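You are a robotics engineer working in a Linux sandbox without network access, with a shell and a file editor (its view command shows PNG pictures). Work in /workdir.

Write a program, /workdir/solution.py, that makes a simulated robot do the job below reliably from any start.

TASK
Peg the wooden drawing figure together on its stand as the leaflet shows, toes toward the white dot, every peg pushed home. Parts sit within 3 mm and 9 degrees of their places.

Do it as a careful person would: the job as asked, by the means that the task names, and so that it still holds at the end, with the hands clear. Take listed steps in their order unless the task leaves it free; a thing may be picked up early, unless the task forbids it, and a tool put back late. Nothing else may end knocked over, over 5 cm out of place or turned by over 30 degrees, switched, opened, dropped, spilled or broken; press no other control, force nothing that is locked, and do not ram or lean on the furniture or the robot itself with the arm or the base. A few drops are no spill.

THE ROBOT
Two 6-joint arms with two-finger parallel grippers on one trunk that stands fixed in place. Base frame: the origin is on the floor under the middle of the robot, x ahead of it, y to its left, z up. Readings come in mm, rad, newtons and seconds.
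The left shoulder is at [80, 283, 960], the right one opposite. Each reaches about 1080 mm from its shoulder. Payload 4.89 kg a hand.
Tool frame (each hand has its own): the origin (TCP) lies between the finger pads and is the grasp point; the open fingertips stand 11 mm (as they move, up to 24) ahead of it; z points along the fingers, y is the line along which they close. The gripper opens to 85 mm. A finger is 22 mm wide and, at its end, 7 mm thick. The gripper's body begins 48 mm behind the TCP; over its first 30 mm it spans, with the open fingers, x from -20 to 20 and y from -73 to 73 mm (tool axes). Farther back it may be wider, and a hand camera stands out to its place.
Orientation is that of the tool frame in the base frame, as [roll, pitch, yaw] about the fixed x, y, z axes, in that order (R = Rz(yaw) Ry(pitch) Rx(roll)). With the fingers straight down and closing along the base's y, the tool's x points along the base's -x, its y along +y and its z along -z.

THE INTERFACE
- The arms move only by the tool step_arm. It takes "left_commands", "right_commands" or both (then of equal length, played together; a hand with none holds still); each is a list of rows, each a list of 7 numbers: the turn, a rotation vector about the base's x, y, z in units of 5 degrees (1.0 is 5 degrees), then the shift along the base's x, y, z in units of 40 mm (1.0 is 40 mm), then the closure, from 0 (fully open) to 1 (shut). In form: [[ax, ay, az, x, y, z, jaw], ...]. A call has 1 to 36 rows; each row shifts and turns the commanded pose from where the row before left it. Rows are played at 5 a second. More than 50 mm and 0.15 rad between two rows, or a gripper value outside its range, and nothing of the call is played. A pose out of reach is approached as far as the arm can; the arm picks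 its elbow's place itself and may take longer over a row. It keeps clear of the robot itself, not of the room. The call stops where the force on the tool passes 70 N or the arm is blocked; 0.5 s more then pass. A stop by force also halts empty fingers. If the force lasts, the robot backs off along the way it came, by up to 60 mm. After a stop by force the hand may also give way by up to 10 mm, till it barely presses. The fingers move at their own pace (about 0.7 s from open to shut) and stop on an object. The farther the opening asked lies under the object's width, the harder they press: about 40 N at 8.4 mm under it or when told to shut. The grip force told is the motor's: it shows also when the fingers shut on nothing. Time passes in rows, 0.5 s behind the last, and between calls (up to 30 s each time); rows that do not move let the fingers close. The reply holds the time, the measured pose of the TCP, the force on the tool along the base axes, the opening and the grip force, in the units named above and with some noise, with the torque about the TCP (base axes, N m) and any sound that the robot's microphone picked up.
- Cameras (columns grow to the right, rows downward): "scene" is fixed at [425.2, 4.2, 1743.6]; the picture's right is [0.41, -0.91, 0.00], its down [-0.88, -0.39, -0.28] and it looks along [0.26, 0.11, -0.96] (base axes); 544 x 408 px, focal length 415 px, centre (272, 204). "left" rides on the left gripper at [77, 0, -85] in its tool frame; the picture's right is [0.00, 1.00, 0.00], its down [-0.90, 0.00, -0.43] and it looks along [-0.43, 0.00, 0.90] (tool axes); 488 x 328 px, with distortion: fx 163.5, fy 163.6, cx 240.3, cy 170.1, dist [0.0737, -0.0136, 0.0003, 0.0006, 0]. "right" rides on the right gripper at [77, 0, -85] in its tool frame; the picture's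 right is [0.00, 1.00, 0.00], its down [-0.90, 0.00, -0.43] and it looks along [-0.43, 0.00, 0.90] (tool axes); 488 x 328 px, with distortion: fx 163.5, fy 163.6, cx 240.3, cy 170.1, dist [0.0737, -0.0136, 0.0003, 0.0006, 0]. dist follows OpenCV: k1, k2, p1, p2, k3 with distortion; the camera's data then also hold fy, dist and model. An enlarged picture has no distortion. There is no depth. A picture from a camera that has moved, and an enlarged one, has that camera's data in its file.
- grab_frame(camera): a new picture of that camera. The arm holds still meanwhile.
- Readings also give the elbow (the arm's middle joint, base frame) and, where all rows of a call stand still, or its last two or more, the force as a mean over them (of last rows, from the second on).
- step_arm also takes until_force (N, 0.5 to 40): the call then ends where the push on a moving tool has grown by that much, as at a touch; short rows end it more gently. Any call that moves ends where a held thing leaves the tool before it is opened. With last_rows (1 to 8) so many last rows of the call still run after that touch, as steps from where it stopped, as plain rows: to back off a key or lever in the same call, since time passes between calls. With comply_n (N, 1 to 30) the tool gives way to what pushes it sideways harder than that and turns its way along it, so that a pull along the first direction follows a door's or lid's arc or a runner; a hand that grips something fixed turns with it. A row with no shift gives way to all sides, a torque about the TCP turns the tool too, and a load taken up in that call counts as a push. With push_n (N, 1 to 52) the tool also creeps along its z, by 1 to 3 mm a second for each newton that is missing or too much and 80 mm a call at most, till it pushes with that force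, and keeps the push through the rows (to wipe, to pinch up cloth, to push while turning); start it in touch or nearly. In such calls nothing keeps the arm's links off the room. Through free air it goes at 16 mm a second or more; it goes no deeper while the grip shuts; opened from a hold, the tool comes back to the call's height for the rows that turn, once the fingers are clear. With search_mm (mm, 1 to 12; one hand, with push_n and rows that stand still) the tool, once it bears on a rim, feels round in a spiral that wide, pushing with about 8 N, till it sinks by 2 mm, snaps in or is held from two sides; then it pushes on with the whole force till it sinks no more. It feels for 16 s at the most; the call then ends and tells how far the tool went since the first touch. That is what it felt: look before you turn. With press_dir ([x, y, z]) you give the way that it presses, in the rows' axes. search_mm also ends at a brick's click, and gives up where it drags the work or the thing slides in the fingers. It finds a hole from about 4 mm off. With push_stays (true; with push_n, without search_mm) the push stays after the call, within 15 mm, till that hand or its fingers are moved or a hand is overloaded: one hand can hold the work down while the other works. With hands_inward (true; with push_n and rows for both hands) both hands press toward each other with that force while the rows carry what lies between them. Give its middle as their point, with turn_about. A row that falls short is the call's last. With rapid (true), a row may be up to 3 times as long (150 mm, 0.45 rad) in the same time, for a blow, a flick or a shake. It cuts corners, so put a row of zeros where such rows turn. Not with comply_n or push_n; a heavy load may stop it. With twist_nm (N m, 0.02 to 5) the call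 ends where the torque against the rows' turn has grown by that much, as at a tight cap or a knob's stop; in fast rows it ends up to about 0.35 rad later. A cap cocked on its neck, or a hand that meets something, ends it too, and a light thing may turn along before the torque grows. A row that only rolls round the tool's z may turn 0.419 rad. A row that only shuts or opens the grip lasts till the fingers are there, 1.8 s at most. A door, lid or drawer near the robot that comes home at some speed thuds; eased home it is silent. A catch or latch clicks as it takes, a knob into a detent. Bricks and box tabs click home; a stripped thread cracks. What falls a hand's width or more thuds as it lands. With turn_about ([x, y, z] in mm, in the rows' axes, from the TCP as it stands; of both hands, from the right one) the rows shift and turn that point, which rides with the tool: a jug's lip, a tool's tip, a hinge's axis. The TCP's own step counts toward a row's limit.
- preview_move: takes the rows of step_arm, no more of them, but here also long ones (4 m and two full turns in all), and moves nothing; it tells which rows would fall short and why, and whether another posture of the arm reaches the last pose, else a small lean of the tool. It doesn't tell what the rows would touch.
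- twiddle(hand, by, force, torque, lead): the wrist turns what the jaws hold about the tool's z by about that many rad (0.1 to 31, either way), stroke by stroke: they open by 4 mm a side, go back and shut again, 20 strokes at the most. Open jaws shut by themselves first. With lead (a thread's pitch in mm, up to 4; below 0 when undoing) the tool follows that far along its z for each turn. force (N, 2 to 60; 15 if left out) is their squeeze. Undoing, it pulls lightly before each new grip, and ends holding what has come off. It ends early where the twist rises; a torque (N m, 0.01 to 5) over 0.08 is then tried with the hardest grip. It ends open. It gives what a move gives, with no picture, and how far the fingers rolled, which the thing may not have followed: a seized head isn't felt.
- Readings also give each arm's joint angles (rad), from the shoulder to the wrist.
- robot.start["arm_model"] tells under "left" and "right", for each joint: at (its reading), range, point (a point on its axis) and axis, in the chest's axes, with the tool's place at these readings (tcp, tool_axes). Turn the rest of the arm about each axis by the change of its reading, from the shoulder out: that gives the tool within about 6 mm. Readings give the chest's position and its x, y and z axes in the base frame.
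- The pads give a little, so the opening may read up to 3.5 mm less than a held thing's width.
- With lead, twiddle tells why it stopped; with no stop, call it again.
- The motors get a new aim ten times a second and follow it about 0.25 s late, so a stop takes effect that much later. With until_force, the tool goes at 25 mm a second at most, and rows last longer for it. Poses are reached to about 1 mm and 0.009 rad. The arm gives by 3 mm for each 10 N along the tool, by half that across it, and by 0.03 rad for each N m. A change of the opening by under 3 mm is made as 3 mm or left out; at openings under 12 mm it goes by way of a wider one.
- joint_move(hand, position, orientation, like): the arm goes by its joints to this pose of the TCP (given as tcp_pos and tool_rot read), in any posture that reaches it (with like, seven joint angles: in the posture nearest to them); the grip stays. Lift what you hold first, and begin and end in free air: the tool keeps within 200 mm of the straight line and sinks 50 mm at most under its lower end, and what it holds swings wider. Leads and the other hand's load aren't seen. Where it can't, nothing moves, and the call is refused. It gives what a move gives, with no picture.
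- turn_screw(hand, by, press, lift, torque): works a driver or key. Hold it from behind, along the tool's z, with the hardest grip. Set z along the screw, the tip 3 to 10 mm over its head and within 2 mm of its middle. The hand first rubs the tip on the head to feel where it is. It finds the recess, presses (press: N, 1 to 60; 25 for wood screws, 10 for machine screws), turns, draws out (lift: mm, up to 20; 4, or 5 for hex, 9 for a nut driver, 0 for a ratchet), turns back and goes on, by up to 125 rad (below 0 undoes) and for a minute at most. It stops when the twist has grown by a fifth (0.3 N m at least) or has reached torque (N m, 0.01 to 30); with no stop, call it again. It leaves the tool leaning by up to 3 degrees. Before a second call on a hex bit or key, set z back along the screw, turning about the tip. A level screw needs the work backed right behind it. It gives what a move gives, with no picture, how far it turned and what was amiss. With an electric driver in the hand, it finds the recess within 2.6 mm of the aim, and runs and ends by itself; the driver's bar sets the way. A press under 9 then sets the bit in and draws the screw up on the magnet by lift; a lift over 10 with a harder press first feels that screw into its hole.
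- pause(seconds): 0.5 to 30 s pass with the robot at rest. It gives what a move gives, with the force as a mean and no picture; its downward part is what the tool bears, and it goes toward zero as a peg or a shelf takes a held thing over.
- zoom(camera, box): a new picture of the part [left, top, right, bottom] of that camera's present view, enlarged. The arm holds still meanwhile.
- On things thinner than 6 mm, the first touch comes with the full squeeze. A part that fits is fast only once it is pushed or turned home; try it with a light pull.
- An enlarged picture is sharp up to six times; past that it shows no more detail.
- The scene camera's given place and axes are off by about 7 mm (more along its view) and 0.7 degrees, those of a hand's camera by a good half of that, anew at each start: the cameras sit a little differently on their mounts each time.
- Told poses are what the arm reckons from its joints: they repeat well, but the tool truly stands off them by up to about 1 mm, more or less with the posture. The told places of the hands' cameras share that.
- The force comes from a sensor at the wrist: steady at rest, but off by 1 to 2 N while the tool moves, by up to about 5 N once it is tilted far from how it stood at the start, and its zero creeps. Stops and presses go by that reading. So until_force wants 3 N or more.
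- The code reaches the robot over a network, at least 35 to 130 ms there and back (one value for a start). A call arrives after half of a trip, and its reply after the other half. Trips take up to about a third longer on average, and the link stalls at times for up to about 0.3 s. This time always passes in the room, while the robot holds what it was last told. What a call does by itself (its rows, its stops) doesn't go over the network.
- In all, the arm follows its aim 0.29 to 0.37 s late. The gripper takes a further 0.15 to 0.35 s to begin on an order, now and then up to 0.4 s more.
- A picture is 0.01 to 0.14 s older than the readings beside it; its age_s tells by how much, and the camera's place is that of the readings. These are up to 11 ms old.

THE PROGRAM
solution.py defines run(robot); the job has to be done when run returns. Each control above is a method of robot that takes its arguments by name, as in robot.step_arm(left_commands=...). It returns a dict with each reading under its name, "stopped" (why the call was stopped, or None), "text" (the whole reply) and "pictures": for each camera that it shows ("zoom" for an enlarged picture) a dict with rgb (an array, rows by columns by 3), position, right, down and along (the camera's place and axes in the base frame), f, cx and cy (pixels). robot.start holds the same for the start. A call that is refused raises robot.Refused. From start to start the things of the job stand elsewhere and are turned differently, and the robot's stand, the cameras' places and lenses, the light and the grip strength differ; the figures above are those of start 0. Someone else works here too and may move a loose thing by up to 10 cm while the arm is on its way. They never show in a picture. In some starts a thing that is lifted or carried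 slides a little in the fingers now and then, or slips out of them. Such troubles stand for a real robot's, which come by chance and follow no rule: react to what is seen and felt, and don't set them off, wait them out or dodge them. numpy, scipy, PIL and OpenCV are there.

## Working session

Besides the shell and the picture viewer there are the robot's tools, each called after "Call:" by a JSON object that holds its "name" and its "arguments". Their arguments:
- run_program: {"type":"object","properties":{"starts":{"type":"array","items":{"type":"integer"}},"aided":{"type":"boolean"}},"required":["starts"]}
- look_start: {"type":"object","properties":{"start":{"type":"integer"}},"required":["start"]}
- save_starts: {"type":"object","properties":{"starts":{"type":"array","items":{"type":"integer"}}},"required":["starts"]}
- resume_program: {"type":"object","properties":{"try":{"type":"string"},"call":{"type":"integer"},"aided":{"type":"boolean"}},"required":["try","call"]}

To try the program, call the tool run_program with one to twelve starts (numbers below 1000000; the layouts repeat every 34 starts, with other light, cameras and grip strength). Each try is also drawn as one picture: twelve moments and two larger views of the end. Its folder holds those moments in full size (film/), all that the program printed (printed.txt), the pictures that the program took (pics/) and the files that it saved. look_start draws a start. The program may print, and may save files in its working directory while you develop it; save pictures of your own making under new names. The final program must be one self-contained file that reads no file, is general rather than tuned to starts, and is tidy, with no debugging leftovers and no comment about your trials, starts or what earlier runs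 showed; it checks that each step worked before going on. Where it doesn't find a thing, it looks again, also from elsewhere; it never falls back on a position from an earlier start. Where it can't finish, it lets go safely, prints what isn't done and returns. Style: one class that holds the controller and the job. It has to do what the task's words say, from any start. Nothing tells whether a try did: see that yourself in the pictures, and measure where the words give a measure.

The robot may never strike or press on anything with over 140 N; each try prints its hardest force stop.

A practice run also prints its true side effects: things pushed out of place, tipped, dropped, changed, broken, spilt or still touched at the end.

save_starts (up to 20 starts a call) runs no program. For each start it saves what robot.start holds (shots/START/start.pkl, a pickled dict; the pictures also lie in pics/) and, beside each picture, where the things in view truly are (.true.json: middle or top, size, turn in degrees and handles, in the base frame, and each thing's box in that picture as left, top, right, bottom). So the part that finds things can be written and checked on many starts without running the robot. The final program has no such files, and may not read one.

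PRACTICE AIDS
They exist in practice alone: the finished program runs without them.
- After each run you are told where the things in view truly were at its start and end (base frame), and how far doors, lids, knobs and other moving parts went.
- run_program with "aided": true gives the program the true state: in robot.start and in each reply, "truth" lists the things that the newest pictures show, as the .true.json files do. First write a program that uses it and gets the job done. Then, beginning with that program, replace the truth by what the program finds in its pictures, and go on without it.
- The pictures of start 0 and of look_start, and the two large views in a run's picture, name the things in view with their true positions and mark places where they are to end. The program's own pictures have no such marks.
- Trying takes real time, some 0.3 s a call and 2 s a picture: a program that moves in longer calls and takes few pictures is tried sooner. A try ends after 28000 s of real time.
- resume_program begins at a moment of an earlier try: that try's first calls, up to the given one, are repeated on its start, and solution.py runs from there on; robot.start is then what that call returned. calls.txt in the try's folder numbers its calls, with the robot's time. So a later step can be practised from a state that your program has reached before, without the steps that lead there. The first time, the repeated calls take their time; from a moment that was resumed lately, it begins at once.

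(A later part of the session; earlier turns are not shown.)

```bash
cd /workdir && ls . dev runs pics | head -150 && cat dev/p1_geometry.py
```

```text
.:
dev
mont.py
pics
runs
shots
solution.py
start0
tr.py

dev:
__pycache__
build.sh
cal1.npy
core.py
debug.py
fitparts.py
fitshape.py
kin.py
lib.py
p1_geometry.py
p2_arm.py
p3_vision.py
p4_survey.py
p5_robot.py
t_grip.py

pics:
m1.png
m2.png

runs:
002_start1
003_start1
004_start1
005_start1
006_start1
007_start5
"""Pegs the wooden drawing figure together on its stand. Lengths are in mm, angles in rad."""
import itertools
from types import SimpleNamespace

import cv2
import numpy as np
from scipy import ndimage
from scipy.spatial import ConvexHull, cKDTree
from scipy.spatial.transform import Rotation

X, Y, Z = np.eye(3)
rad = np.radians


# ---------------------------------------------------------------- poses (4 x 4 matrices)

def norm(v):
    return np.linalg.norm(v, axis=-1)


def unit(v):
    v = np.asarray(v, float)
    return v / np.maximum(norm(v), 1e-12)[..., None]


def frame(axes=np.eye(3), origin=(0, 0, 0)):
    axes, origin = np.asarray(axes, float), np.asarray(origin, float)
    T = np.zeros(np.broadcast_shapes(axes.shape[:-2], origin.shape[:-1]) + (4, 4))
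    T[..., :3, :3], T[..., :3, 3], T[..., 3, 3] = axes, origin, 1
    return T


def shift(v):
    return frame(origin=v)


def spin(rotvec):
    rotvec = np.array(rotvec, float)
    return frame(Rotation.from_rotvec(rotvec.reshape(-1, 3)).as_matrix().reshape(rotvec.shape + (3,)))


def inv(T):
    return np.linalg.inv(T)


def apply(T, points):
    """Points (m, 3) under one pose or many: (..., m, 3)."""
    return points @ np.swapaxes(T[..., :3, :3], -1, -2) + T[..., None, :3, 3]


def point(T, p):
    return T[..., :3, :3] @ np.asarray(p, float) + T[..., :3, 3]


def turn_between(A, B):
    """The rotation vector, in base axes, that turns pose A into pose B."""
    return Rotation.from_matrix(B[..., :3, :3] @ np.swapaxes(A[..., :3, :3], -1, -2)).as_rotvec()


def nudged(T, twist, centre):
    """Pose T turned by twist[:3] about the point centre and shifted by twist[3:]."""
    return shift(centre + twist[..., 3:]) @ spin(twist[..., :3]) @ shift(-centre) @ T


def swing(a, b):
    """The least turn that takes direction a to direction b."""
    axis = np.cross(a, b)
    angle = np.arctan2(norm(axis), a @ b)
    return spin(angle * unit(axis if norm(axis) > 1e-9 else np.cross(a, [0.6, 0.8, 0.1])))


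def angle_between(a, b):
    return np.arccos(np.clip((unit(a) * unit(b)).sum(-1), -1, 1))


def bearing(azimuth, elevation=0.0):
    azimuth, elevation = np.broadcast_arrays(azimuth, elevation)
    return np.stack([np.cos(azimuth) * np.cos(elevation), np.sin(azimuth) * np.cos(elevation),
                     np.sin(elevation)], -1)


def grid(*axes):
    return np.stack(np.meshgrid(*axes, indexing="ij"), -1).reshape(-1, len(axes)).astype(float)


def thinned(points, cell):
    return points[np.unique(np.floor(points / cell).astype(int), axis=0, return_index=True)[1]]


# ---------------------------------------------------------------- the kit

LIGHT, BROWN, RED, WHITE, DARK = range(5)
PEG = 10.0                      # length of every peg
HIP = 12.5                      # half the distance between the legs
STAND_HEIGHT, BOARD_HEIGHT, RACK_HEIGHT = 20.0, 8.0, 12.0
SHOULDERS = [shift([29.1 * s, 0, 38.4]) @ spin(rad(34) * s * Y) @ shift(7.2 * Z) for s in (-1, 1)]
CIRCLE = bearing(np.arange(32) * np.pi / 16)


def loft(*rings):
    """Points on level ellipses, each given as (height, radius) or (height, half x, half y)."""
    return np.concatenate([CIRCLE * [ring[1], ring[-1], 0] + ring[0] * Z for ring in rings])


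def ball(height, radius, low, high):
    """A ball on the z axis, cut off flat at the heights low and high."""
    ends = np.arcsin(np.clip((np.array([low, high]) - height) / radius, -0.999, 0.999))
    return loft(*[(height + radius * np.sin(a), radius * np.cos(a)) for a in np.linspace(*ends, 11)])


def rounded(corners, radius):
    return (corners[:, None] + radius * unit(grid(*[(-1, -0.4, 0.4, 1)] * 3))).reshape(-1, 3)


def solid(points, paint=LIGHT):
    """A convex piece of a thing."""
    hull = ConvexHull(points)
    points = points[hull.vertices]
    centre = (points.min(0) + points.max(0)) / 2
    return SimpleNamespace(points=points, paint=paint, facing=None, centre=centre,
                           radius=norm(points - centre).max(),
                           planes=np.unique(hull.equations.round(4), axis=0))


def mark(points, facing, paint, owner=0):
    """A flat convex patch on piece number owner; its rim shows from the side it is facing."""
    return SimpleNamespace(points=points, paint=paint, owner=owner,
                           facing=np.broadcast_to(facing, points.shape))


def hole(mouth, owner):
    """The bore of a peg hole, where it begins under the countersink."""
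    return mark(apply(mouth, loft((-1.3, 2.52))), unit(Z - CIRCLE) @ mouth[:3, :3].T, DARK, owner)


def peg(x=0.0):
    return solid(loft((-PEG, 1.65), (1.2 - PEG, 2.55), (0, 2.55)) + x * X)


def depth_in(piece, points):
    return -(points @ piece.planes[:, :3].T + piece.planes[:, 3]).max(-1)


def make_shape(pieces, fold=0, sockets=(), grips=(), cell=2.0):
    """fold: in how many turns about z the thing looks the same (0: round).

    grips: (middle of the grip, closing direction, width), in the thing's own axes.
    """
    solids = [piece for piece in pieces if piece.facing is None]
    corners = np.concatenate([piece.points for piece in solids])
    low, high = corners.min(0), corners.max(0)
    cells = grid(*[np.arange(-n, n + 1) * cell for n in np.ceil((high - low) / 2 / cell)]) + (low + high) / 2
    depths = np.stack([depth_in(piece, cells) for piece in solids])
    inside, nearest = depths.max(0) > 0, depths.argmax(0)
    skin = [thinned(corners, cell)]
    for k, piece in enumerate(solids):
        near = cells[(nearest == k) & (np.abs(depths[k]) < cell / 2)]
        plane = piece.planes[(near @ piece.planes[:, :3].T + piece.planes[:, 3]).argmax(1)]
        skin.append(near - plane[:, :3] * ((near * plane[:, :3]).sum(1) + plane[:, 3])[:, None])
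    paints = np.array([piece.paint for piece in solids])[nearest[inside]]
    centre = cells[inside].mean(0)
    hull = ConvexHull(corners)
    return SimpleNamespace(
        pieces=pieces, fold=fold, sockets=list(sockets), grips=list(grips), centre=centre,
        corners=corners[hull.vertices], skin=np.concatenate(skin), core=cells[inside], paints=paints,
        radius=norm(corners - centre).max(), volume=inside.sum() * cell ** 3,
        turns=spin(np.arange(fold or 24)[:, None] * Z * 2 * np.pi / (fold or 24)),
        rests=resting_ways(hull, centre, fold))


def resting_ways(hull, centre, fold):
    """The directions, in a thing's own axes, that can point up when it lies at rest; lowest first."""
    planes = hull.equations
    heights = -(planes[:, :3] @ centre + planes[:, 3])
    feet = centre + heights[:, None] * planes[:, :3]
    stable = (feet @ planes[:, :3].T + planes[:, 3]).max(1) < 0.005
    ways = []
    for up in -planes[stable, :3][np.argsort(heights[stable])]:
        if fold == 0:
            up = np.array([0, np.hypot(up[0], up[1]), up[2]])
        elif fold == 2 and up @ [0.3, 1, 0] < 0:
            up = up * [-1, -1, 1]
        if all(angle_between(up, known) > rad(17) for known in ways):
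            ways.append(up)
    return ways


def limb(rings, joint, length, grips):
    """A turned limb with a peg below and a ball, given as (height, radius), on top."""
    mouth = shift(length * Z)
    pieces = [solid(loft(*rings)), solid(ball(*joint, rings[-1][0] - 1, length), BROWN), peg(), hole(mouth, 1)]
    return make_shape(pieces, 0, [mouth], [(z * Z, Y, width) for z, width in grips])


def make_kit():
    def top(height):
        return shift(height * Z)

    def mirrored(rows):
        return np.array([(s * x, y, z) for x, y, z in rows for s in (-1, 1)], float)

    slots = [shift(s * HIP * X) for s in (-1, 1)]
    sole = rounded(mirrored([(x, y, z) for x, y in ((4.3, -5.5), (6.6, 19.2), (1.7, 23.6)) for z in (0, 6.7)]), 2.3)
    sole[:, 2] = np.maximum(sole[:, 2], 0)
    palm = mirrored([(x, y, z) for x, z in ((3.1, 2.1), (5.45, 10.1), (4.6, 18.1), (3.1, 23.9)) for y in (-1.95, 1.95)])
    return {
        "stand": make_shape(
            [solid(loft((-STAND_HEIGHT, 62), (-3.2, 62), (0, 57.9)), BROWN),
             mark(loft((0.2, 6.05)) + 48 * Y, Z, WHITE),
             *[mark(apply(slot, grid((-4.1, 4.1), (-5.1, 17.1), [0])), Z, DARK) for slot in slots]],
            1, slots, cell=4.0),
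        "foot": make_shape(
            [solid(sole), solid(ball(14.45, 7.48, 8, 20), BROWN),
             solid(grid((-3.95, 3.95), (-4.8, 17), (-PEG, 0))), hole(top(20), 1)],
            1, [top(20)], [(9 * Y + 6 * Z, Y, 34), (9 * Y + 6 * Z, X, 18)]),
        "shin": limb([(0, 5.1), (20.3, 7.4), (32.7, 8.1), (43.3, 6.75)], (49.4, 7.4), 55, [(33, 16.2), (24, 16.2)]),
        "thigh": limb([(0, 6.35), (26.5, 10.15), (36, 10.4), (42.5, 10.1), (46.6, 7.5)], (52.4, 9.1), 60,
                      [(36, 20.8), (28, 20.8)]),
        "pelvis": make_shape(
            [solid(loft((0, 19.3, 12.3), (3.8, 22.7, 14.55), (13.1, 22.2, 14.2), (24, 18.2, 11.65), (28, 14.25, 9.1))),
             peg(-HIP), peg(HIP), hole(top(28), 0)],
            2, [top(28)], [(10 * Z, Y, 29), (10 * Z, X, 45.4)]),
        "waist": make_shape(
            [solid(ball(8.8, 11.45, 0, 18), BROWN), peg(), hole(top(18), 0)],
            0, [top(18)], [(8.8 * Z, Y, 22.9)]),
        "chest": make_shape(
            [solid(loft((0, 13.45, 9), (15, 19.5, 13.1), (33, 21.6, 14.7), (41.7, 19.6, 13), (44, 7.5, 5.5))),
             *[solid(apply(mouth, ball(-7.2, 8.45, -16, 0)), BROWN) for mouth in SHOULDERS],
             peg(), hole(top(44), 0), hole(SHOULDERS[0], 1), hole(SHOULDERS[1], 2)],
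            2, [top(44), *SHOULDERS], [(30 * Z, Y, 29.4), (16 * Z, X, 43), (38.4 * Z, X, 75)]),
        "neck": make_shape(
            [solid(loft((0, 7.55), (4.3, 5.9))), solid(loft((4.3, 5.9), (14, 6.65))), peg(), hole(top(14), 1)],
            0, [top(14)], [(11 * Z, Y, 13.3)]),
        "head": make_shape(
            [solid(loft((0, 5.6), (5, 9.6), (14.9, 12.6), (21.1, 13.1), (27.1, 11.9), (30, 9.1))),
             peg(), hole(top(30), 0)],
            0, [top(30)], [(19 * Z, Y, 26.2)]),
        "beret": make_shape(
            [solid(loft((0, 14.8), (2.4, 17.6), (6.7, 17.6), (10.6, 12.3)), RED),
             solid(loft((10.6, 2.15), (13.1, 1.65)), RED), peg()],
            0, [], [(4.5 * Z, Y, 35.2)]),
        "upper arm": limb([(0, 5.8), (13.9, 7.65), (24.8, 7.05), (32.7, 5.7)], (38.7, 6.6), 43,
                          [(16, 15.3), (23, 15)]),
        "forearm": limb([(0, 5.3), (10.5, 6.2), (18, 5.6), (25.1, 4.95)], (30.55, 5.87), 34,
                        [(12, 12.4), (21, 12.4)]),
        "hand": make_shape([solid(rounded(palm, 2.15)), peg()], 2, [], [(14 * Z, Y, 8.2), (11 * Z, X, 15.2)]),
    }


KIT = make_kit()
# The leaflet's steps: the part, how many of it, and the part that it is pegged into.
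STEPS = [("foot", 2, "stand"), ("shin", 2, "foot"), ("thigh", 2, "shin"), ("pelvis", 1, "thigh"),
         ("waist", 1, "pelvis"), ("chest", 1, "waist"), ("neck", 1, "chest"), ("head", 1, "neck"),
         ("beret", 1, "head"), ("upper arm", 2, "chest"), ("forearm", 2, "upper arm"), ("hand", 2, "forearm")]


def thing(kind, T, shape=None):
    return SimpleNamespace(kind=kind, shape=shape or KIT[kind], T=T)


def middle(body):
    return point(body.T, body.shape.centre)
```

```bash
cd /workdir && cat dev/p2_arm.py dev/p3_vision.py
```

```text
# ---------------------------------------------------------------- the arms

SIDE = {"left": 1.0, "right": -1.0}
OTHER = {"left": "right", "right": "left"}
OPEN = 85.3                                     # the widest opening of the fingers
JOINT_LOW = np.array([-2.0, -1.2, 0.3, -1.05, 0.33, -2.97])
JOINT_HIGH = np.array([2.0, 1.8, 2.7, 4.66, 2.81, 2.97])
PARKED = np.array([-0.5, -0.15, 1.75, 1.6, np.pi / 2, -0.5])
CAMERA = frame(np.array([[0, 1, 0], [-0.902, 0, -0.4317], [-0.4317, 0, 0.902]]).T, [77, 0, -85])


def forward(hand, q):
    """The tool's pose, and the links as (from, to, radius), for joint angles (..., 6)."""
    s = SIDE[hand]
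    out = bearing(-s * q[..., 0])
    across = s * np.cross(out, Z)
    lift, bend, pitch, wrist, roll = (a[..., None] for a in (
        q[..., 1], q[..., 1] + q[..., 2], q[..., 1] + q[..., 2] - q[..., 3], q[..., 4], s * q[..., 5]))
    shoulder = np.array([60, 420 * s, 960.0]) + 0 * out
    elbow = shoulder + 425 * (np.sin(lift) * out + np.cos(lift) * Z)
    cuff = elbow + 392 * (np.sin(bend) * out + np.cos(bend) * Z)
    link = np.cos(pitch) * out - np.sin(pitch) * Z
    knuckle = cuff + 134 * across
    centre = knuckle + 100 * link
    z = np.cos(wrist) * across - s * np.sin(wrist) * np.cross(across, link)
    x = -np.cos(roll) * link + np.sin(roll) * np.cross(z, link)
    tool = frame(np.stack([x, np.cross(z, x), z], -1), centre + 242 * z)
    links = [(shoulder + 138 * across, elbow + 138 * across, 68, 6), (elbow, cuff, 52, 8),
             (cuff - 20 * across, knuckle, 48, 4), (knuckle - 25 * link, centre, 48, 4),
             (centre - 25 * z, centre + 95 * z, 47, 4)]
    return tool, links


def inverse(hand, tool):
    """Joint angles for tool poses (..., 4, 4), and how far they stay from their limits (< 0: no)."""
    s = SIDE[hand]
    x, z = tool[..., :3, 0], tool[..., :3, 2]
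    centre = tool[..., :3, 3] - 242 * z - [60, 420 * s, 960]
    reach = np.sqrt(np.maximum(centre[..., 0] ** 2 + centre[..., 1] ** 2 - 134 ** 2, 1))
    azimuth = np.arctan2(centre[..., 1], centre[..., 0]) + s * np.arctan2(134, reach)
    out = bearing(azimuth)
    left = np.cross(Z, out)
    link = unit(np.cross(z, left))
    pitch = np.arctan2(-link[..., 2], (link * out).sum(-1))
    ahead, up = reach - 100 * np.cos(pitch), centre[..., 2] + 100 * np.sin(pitch)
    bend = np.arccos(np.clip((ahead ** 2 + up ** 2 - 425 ** 2 - 392 ** 2) / (2 * 425 * 392), -1, 1))
    lift = np.arctan2(ahead, up) - np.arctan2(392 * np.sin(bend), 425 + 392 * np.cos(bend))
    q = np.stack([-s * azimuth, lift, bend, (lift + bend - pitch + 1.335) % (2 * np.pi) - 1.335,
                  np.arccos(np.clip(-s * (z * left).sum(-1), -1, 1)),
                  s * np.arctan2((np.cross(link, x) * z).sum(-1), -(link * x).sum(-1))], -1)
    return q, np.minimum(q - JOINT_LOW, JOINT_HIGH - q).min(-1)


def fingertip(gap):
    """How far the fingertips stand ahead of the TCP."""
    return np.sqrt(58.5 ** 2 - (gap / 2 - 5.5) ** 2) - 34.4


def gripper_balls(gap):
    """Balls (x, y, z, radius) that fill the gripper, in the tool's axes."""
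    half, tip = gap / 2, fingertip(gap)
    elbow = np.array([half + 23, tip - 50])
    crank = np.array([64 - 4 * (1 - gap / OPEN), -86 + 23 * (1 - gap / OPEN)])
    side = [grid((-10.5, -5, 0, 5, 10.5), (half + 0.5, half + 6.5), [tip - 0.5], [0.5]),
            grid((-7.5, -2.5, 2.5, 7.5), [half + 3.6], tip - np.arange(3.6, 38, 5), [3.6]),
            grid((-4, 4), [half + 6.5], tip - np.array([20, 27, 34]), [5.5]),
            grid((-9, 0, 9), (half + 7, half + 19), [tip - 46], [9.5]),
            *[grid((-7, 7), [y], [z], [11]) for y, z in np.linspace(elbow, crank, 4)[1:]],
            grid([0], (14, 38), (-68, -85), [22])]
    body = [[0, 0, -118, 45], [-42, 0, -112, 26], [50, 0, -108, 13], [83, 0, -97, 25]]
    return np.concatenate(side + [balls * [1, -1, 1, 1] for balls in side] + [body])


def arm_balls(hand, q, gap, load=None):
    """Centres (..., m, 3) and radii (m) of balls that fill the arm, its gripper and the points load."""
    tool, links = forward(hand, q)
    balls = gripper_balls(gap)
    if load is not None:
        balls = np.concatenate([balls, np.c_[load, np.ones(len(load))]])
    centres = [apply(tool, balls[:, :3])] + [np.moveaxis(np.linspace(a, b, n), 0, -2) for a, b, _, n in links]
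    return np.concatenate(centres, -2), np.concatenate([balls[:, 3]] + [[r] * n for _, _, r, n in links])


def sight_clearance(eye, points, centres, radii):
    """By how much the lines from eye (..., 3) to points (n, 3) pass the balls: (..., n)."""
    rays, offsets = points - eye[..., None, :], centres - eye[..., None, :]
    lengths = (rays ** 2).sum(-1)[..., None]
    dots = rays @ np.swapaxes(offsets, -1, -2)
    along = np.clip(dots / lengths, 0, 1)
    squares = (offsets ** 2).sum(-1)[..., None, :] - 2 * along * dots + along ** 2 * lengths
    return (np.sqrt(np.maximum(squares, 0)) - radii).min(-1, initial=1e3)


def ball_gaps(centres, radii, fixed, fixed_radii):
    """The least gap between each set of balls (n, m, 3) and the fixed balls."""
    keep = fixed_radii > 3
    fixed, fixed_radii = fixed[keep], fixed_radii[keep]
    squares = (centres ** 2).sum(-1)[..., None] - 2 * centres @ fixed.T + (fixed ** 2).sum(-1)
    return (np.sqrt(np.maximum(squares, 0)) - radii[:, None] - fixed_radii).min((1, 2), initial=1e3)


# ---------------------------------------------------------------- seeing

def project(view, points):
    local = (points - view.T[:3, 3]) @ view.T[:3, :3]
    return local[..., :2] / np.maximum(local[..., 2:], 1) * view.f + view.centre


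def pixels_per_mm(view, p):
    return view.f / max((p - view.T[:3, 3]) @ view.T[:3, 2], 1)


def sample(image, pixels):
    pixels = pixels.astype(np.float32)
    return cv2.remap(image, pixels[..., 0], pixels[..., 1], cv2.INTER_LINEAR).astype(np.float32)


def plan_of(view, image, corner, size, height, cell):
    """The image as it falls on the level plane at height; rows run along x from corner, columns along y."""
    K = np.array([[view.f, 0, view.centre[0]], [0, view.f, view.centre[1]], [0, 0, 1]])
    H = K @ view.T[:3, :3].T @ np.stack([cell * Y, cell * X, np.append(corner, height) - view.T[:3, 3]], 1)
    plan = cv2.warpPerspective(image, H, (int(size[1]), int(size[0])), flags=cv2.INTER_LINEAR | cv2.WARP_INVERSE_MAP)
    plan[H[2, 0] * np.arange(size[1]) + H[2, 1] * np.arange(size[0])[:, None] + H[2, 2] < 1] = 0
    return plan


def ramp(value, none, full):
    return np.clip((value - none) / (full - none), 0, 1)


def tints(colours):
    """Logarithms of red over green and of green over blue."""
    logs = np.log(np.asarray(colours, np.float32) + 4)
    return logs[..., 0] - logs[..., 1], logs[..., 1] - logs[..., 2]


def looks_like(colours, paint):
    """How well colours go with a paint, from 0 to 1."""
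    redness, yellowness = tints(colours)
    if paint == LIGHT:
        glare = ramp(colours[..., 1], 215, 245)
        return ramp(yellowness + 0.15 * glare, 0.14, 0.27) * ramp(redness - 0.45 * yellowness, 0.27, 0.15)
    if paint == BROWN:
        return ramp(redness - 0.3 * yellowness, 0.15, 0.27) * ramp(yellowness - 0.3 * redness, -0.02, 0.1)
    return ramp(redness, 0.55, 0.8) * ramp(yellowness, 0.4, 0.25)


def hidden(points, eye, body, spare=None):
    """Which points the body hides from eye, its piece number spare left out."""
    back = inv(body.T)
    eye, rays = point(back, eye), (points - eye) @ back[:3, :3].T
    gone = np.zeros(len(points), bool)
    for k, piece in enumerate(body.shape.pieces):
        if k == spare or piece.facing is not None:
            continue
        near = ~gone & (norm(np.cross(unit(rays), piece.centre - eye)) < piece.radius)
        if near.any():
            rates = rays[near] @ piece.planes[:, :3].T + 1e-12
            crossings = -(piece.planes[:, :3] @ eye + piece.planes[:, 3] - 0.05) / rates
            enter = np.where(rates < 0, crossings, 0).max(1)
            gone[near] = enter < np.where(rates > 0, crossings, 1).min(1, initial=1)
    return gone


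def outline(body, view, others=(), spacing=3.5):
    """Points on the body's visible outlines, with their outward normals in the picture."""
    eye, rows = view.T[:3, 3], []
    if pixels_per_mm(view, middle(body)) > view.f / 25:
        return None
    for k, piece in enumerate(body.shape.pieces):
        corners = apply(body.T, piece.points)
        pixels = project(view, corners)
        a = cv2.convexHull(pixels.astype(np.float32), returnPoints=False)[:, 0]
        b = np.roll(a, -1)
        lengths = norm(pixels[b] - pixels[a]) + 1e-9
        run = np.cumsum(lengths)
        count = int(np.clip(run[-1] / spacing, 8, 160))
        at = (np.arange(count) + 0.5) * run[-1] / count
        side = np.searchsorted(run, at)
        a, b, share = a[side], b[side], ((run[side] - at) / lengths[side])[:, None]
        points = corners[a] * share + corners[b] * (1 - share)
        normals = unit((pixels[b] - pixels[a])[:, ::-1] * [1, -1])
        keep = sample(view.free, project(view, points)[None])[0] > 0.99
        if piece.facing is not None:
            keep &= (piece.facing[a] @ body.T[:3, :3].T * unit(eye - points)).sum(1) > 0.15
            keep &= (piece.facing.mean(0) @ body.T[:3, :3].T * unit(eye - points)).sum(1) > 0.2
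        if keep.any():
            keep[keep] = ~hidden(points[keep], eye, body, k if piece.facing is None else piece.owner)
        rows.append(np.c_[points, normals, np.tile([piece.paint, run[-1] / count, k], (count, 1))][keep])
    rows = np.concatenate(rows)
    sight = unit(middle(body) - eye)
    for other in others:
        width = other.shape.radius + body.shape.radius
        if other is not body and len(rows) and norm(np.cross(middle(other) - eye, sight)) < 1.3 * width:
            rows = rows[~hidden(rows[:, :3], eye, other)]
    if len(rows) < 3:
        return None
    scale = pixels_per_mm(view, middle(body))
    return SimpleNamespace(points=rows[:, :3], normals=rows[:, 3:5], paints=rows[:, 5].astype(int),
                           lengths=rows[:, 6] / scale, pieces=rows[:, 7].astype(int), scale=scale)


def find_edges(view, rim, reach):
    """For each outline point: how many pixels outward the likeliest edge lies, and how good it is."""
    span = max(reach * rim.scale, 1.5)
    per_pixel = 2 if span < 10 else 1
    count = int(np.ceil((span + 2.5) * per_pixel))
    offsets = np.arange(-count, count + 1) / per_pixel
    pixels = project(view, rim.points)[:, None] + offsets[:, None] * rim.normals[:, None]
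    tangents = rim.normals[:, None, ::-1] * [1, -1]
    colours = sum(sample(view.image, pixels + t * tangents) for t in (-1, 0, 1)) / 3
    change = colours[:, 3 * per_pixel:-per_pixel] - colours[:, per_pixel:-3 * per_pixel]
    inner, outer = colours[:, :-4 * per_pixel], colours[:, 4 * per_pixel:]
    offsets = offsets[2 * per_pixel:-2 * per_pixel]
    steep = norm(change)
    contrast = steep / (norm(inner + outer) / 2 + 40)
    score = contrast / (contrast + 0.1) * ramp(contrast, 0.015, 0.05)
    for paint in np.unique(rim.paints):
        rows = rim.paints == paint
        if paint in (DARK, WHITE):
            score[rows] *= (change[rows].sum(-1) > 0) == (paint == DARK)
        else:
            score[rows] *= (0.15 + 0.85 * looks_like(inner[rows], paint)) * (1 - 0.35 * looks_like(outer[rows], paint))
    score *= sample(view.free, pixels[:, 2 * per_pixel:-2 * per_pixel]) > 0.99
    score[:, 1:-1] *= (steep[:, 1:-1] >= steep[:, 2:]) & (steep[:, 1:-1] >= steep[:, :-2])
    best = 1 + (score * np.exp(-0.5 * (offsets / span) ** 2))[:, 1:-1].argmax(1)
    rows = np.arange(len(best))
    before, peak, after = steep[rows, best - 1], steep[rows, best], steep[rows, best + 1]
    between = np.clip((after - before) / np.maximum(2 * peak - before - after, 1e-3) / 2, -0.5, 0.5)
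    return offsets[best] + between / per_pixel, score[rows, best]


def leeway(turns, shifts, axes=np.eye(3)):
    """The weights of a prior that lets a pose turn (degrees) and shift (mm) so much about given axes."""
    blocks = np.kron(np.eye(2), axes)
    return blocks @ np.diag(np.r_[rad(np.ones(3) * turns), np.ones(3) * shifts] ** -2.0) @ blocks.T


def fit(groups, views, reaches, others=(), mounts=()):
    """Moves bodies, and cameras on their mounts, till the outlines lie on the edges in the pictures.

    groups: (bodies that move as one, leeway); mounts: (views that share an error, leeway in camera axes).
    """
    everything = [body for bodies, _ in groups for body in bodies]
    everything += [other for other in others if not any(other is body for body in everything)]
    size = 6 * (len(groups) + len(mounts))
    prior, total = np.zeros((size, size)), np.zeros(size)
    for k, (_, weights) in enumerate([*groups, *mounts]):
        prior[6 * k:6 * k + 6, 6 * k:6 * k + 6] = weights
    for reach in reaches:
        centres = [middle(bodies[0]) for bodies, _ in groups]
        slopes, misses, weights, widths = [], [], [], []
        for (k, (bodies, _)), view in itertools.product(enumerate(groups), views):
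            for body in bodies:
                rim = outline(body, view, everything)
                if rim is None:
                    continue
                offsets, quality = find_edges(view, rim, reach)
                local = (rim.points - view.T[:3, 3]) @ view.T[:3, :3]
                push = np.c_[rim.normals, -(rim.normals * local[:, :2]).sum(1) / local[:, 2]] * view.f / local[:, 2:]
                outward = push @ view.T[:3, :3].T
                slope = np.zeros((len(local), size))
                slope[:, 6 * k:6 * k + 6] = np.c_[np.cross(rim.points - centres[k], outward), outward]
                for m, (mounted, _) in enumerate(mounts, len(groups)):
                    if any(view is one for one in mounted):
                        slope[:, 6 * m:6 * m + 6] = -np.c_[np.cross(local, push), push]
                slopes.append(slope)
                misses.append(offsets)
                weights.append(quality * rim.lengths / (1 + (0.3 * rim.scale) ** 2) / 3)
                widths.append(np.full(len(local), max(0.4 * reach * rim.scale, 0.8)))
        if not slopes:
            return
        slopes, misses, weights, widths = map(np.concatenate, (slopes, misses, weights, widths))
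        step = np.zeros(size)
        for slack in (3, 2, 1.4, 1, 1, 1):
            trusted = slopes.T * weights / (1 + ((slopes @ step - misses) / (widths * slack)) ** 2) ** 2
            step = np.linalg.solve(trusted @ slopes + prior, trusted @ misses - prior @ total)
        total += step
        twists = step.reshape(-1, 6)
        for (bodies, _), centre, twist in zip(groups, centres, twists):
            for body in bodies:
                body.T = nudged(body.T, twist, centre)
        for (mounted, _), twist in zip(mounts, twists[len(groups):]):
            for view in mounted:
                view.T = view.T @ nudged(np.eye(4), twist, np.zeros(3))


def evidence(body, views, others=(), within=0.35):
    """Per view: the length of the body's outline that lies on a fitting edge, and that is in sight."""
    found = np.zeros((len(views), 2))
    for k, view in enumerate(views):
        rim = outline(body, view, others)
        if rim is not None:
            width = max(within * rim.scale, 1.0)
            offsets, quality = find_edges(view, rim, 2 * width / rim.scale)
            found[k] = rim.lengths @ (ramp(quality, 0.08, 0.35) * ramp(np.abs(offsets), 1.5 * width, 0.5 * width)), rim.lengths.sum()
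    return found


def match(body, views, others=(), within=0.35):
    """The share of the body's outline that the pictures bear out."""
    met, seen = evidence(body, views, others, within).sum(0)
    return met / (seen + 5)


def find_stand(view, region, height, cell=2.0):
    """The stand where the picture shows a brown disc with a white dot, or None."""
    size = ((region[1] - region[0]) / cell).astype(int)
    plan = plan_of(view, view.image, region[0], size, height, cell).astype(np.float32)
    free = (plan_of(view, view.free, region[0], size, height, cell) > 0).astype(np.float32)
    redness = np.clip(tints(plan)[0], 0, 0.45) * free
    radii = norm(grid(*[np.arange(-40, 41) * cell] * 2)).reshape(81, 81)
    means, shares = [], []
    for mask in (radii < 55, (radii > 66) & (radii < 80)):
        kernel = (mask / mask.sum()).astype(np.float32)
        shares.append(cv2.filter2D(free, -1, kernel, borderType=cv2.BORDER_CONSTANT))
        means.append(cv2.filter2D(redness, -1, kernel, borderType=cv2.BORDER_CONSTANT) / (shares[-1] + 0.02))
    score = (means[0] - means[1]) * (shares[0] > 0.6) * (shares[1] > 0.4)
    if score.max() < 0.12:
        return None
    centre = np.array(np.unravel_index(score.argmax(), score.shape))
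    angles = rad(np.arange(0, 360, 2))
    ring = centre + 48 / cell * bearing(angles)[:, :2]
    blue = cv2.GaussianBlur(plan[..., 2], (0, 0), 3 / cell)
    dot = angles[sample(blue, ring[None, :, ::-1])[0].argmax()]
    stand = thing("stand", shift(np.append(region[0] + centre * cell, height)) @ spin((dot - np.pi / 2) * Z))
    fit([([stand], leeway([0.3, 0.3, 10], 15))], [view], (8, 6, 4, 3, 2, 1))
    return stand if match(stand, [view], within=0.8) > 0.45 else None


def camera_pose(picture):
    axes = np.stack([picture["right"], picture["down"], picture["along"]], 1)
    return frame(Rotation.from_matrix(axes).as_matrix(), picture["position"])


def stitch(tiles, gains):
    """One view out of enlarged pictures that a camera took from one place."""
    f = tiles[0]["f"]
    boxes = np.array([(np.array([(0, 0), tile["rgb"].shape[1::-1]]) - [tile["cx"], tile["cy"]]) * f / tile["f"]
                      for tile in tiles])
    corner = boxes[:, 0].min(0)
    size = tuple(np.round(boxes[:, 1].max(0) - corner).astype(int).tolist())
    image, covered = np.zeros(size[::-1] + (3,), np.uint8), np.zeros(size[::-1], np.uint8)
    for tile, box in zip(tiles, boxes):
        scale = f / tile["f"]
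        warp = np.c_[np.eye(2) * scale, box[0] - corner + (scale - 1) / 2]
        rgb = (cv2.GaussianBlur(tile["rgb"].astype(np.float32), (0, 0), 0.6) * gains + 0.5).clip(0, 255).astype(np.uint8)
        inside = cv2.warpAffine(np.full(rgb.shape[:2], 255, np.uint8), warp, size) == 255
        image[inside], covered[inside] = cv2.warpAffine(rgb, warp, size)[inside], 1
    free = cv2.erode(covered, np.ones((5, 5)), borderType=cv2.BORDER_CONSTANT, borderValue=0)
    return SimpleNamespace(T=camera_pose(tiles[0]), f=f, centre=-corner - 0.5, image=image, free=free)


def blank_out(view, centres, radii):
    """Marks what the balls hide as not free to see."""
    for centre, radius in zip(centres, radii + 0.4):
        ray = centre - view.T[:3, 3]
        if norm(ray) > radius + 15:
            ring = ray + (CIRCLE @ swing(Z, unit(ray))[:3, :3].T) * radius / np.sqrt(1 - (radius / norm(ray)) ** 2)
            ring = ring[unit(ring) @ view.T[:3, 2] > 0.1]
            if len(ring) > 2:
                polygon = cv2.convexHull(project(view, view.T[:3, 3] + ring).round().astype(np.int32))
                cv2.fillConvexPoly(view.free, polygon, 0)
```

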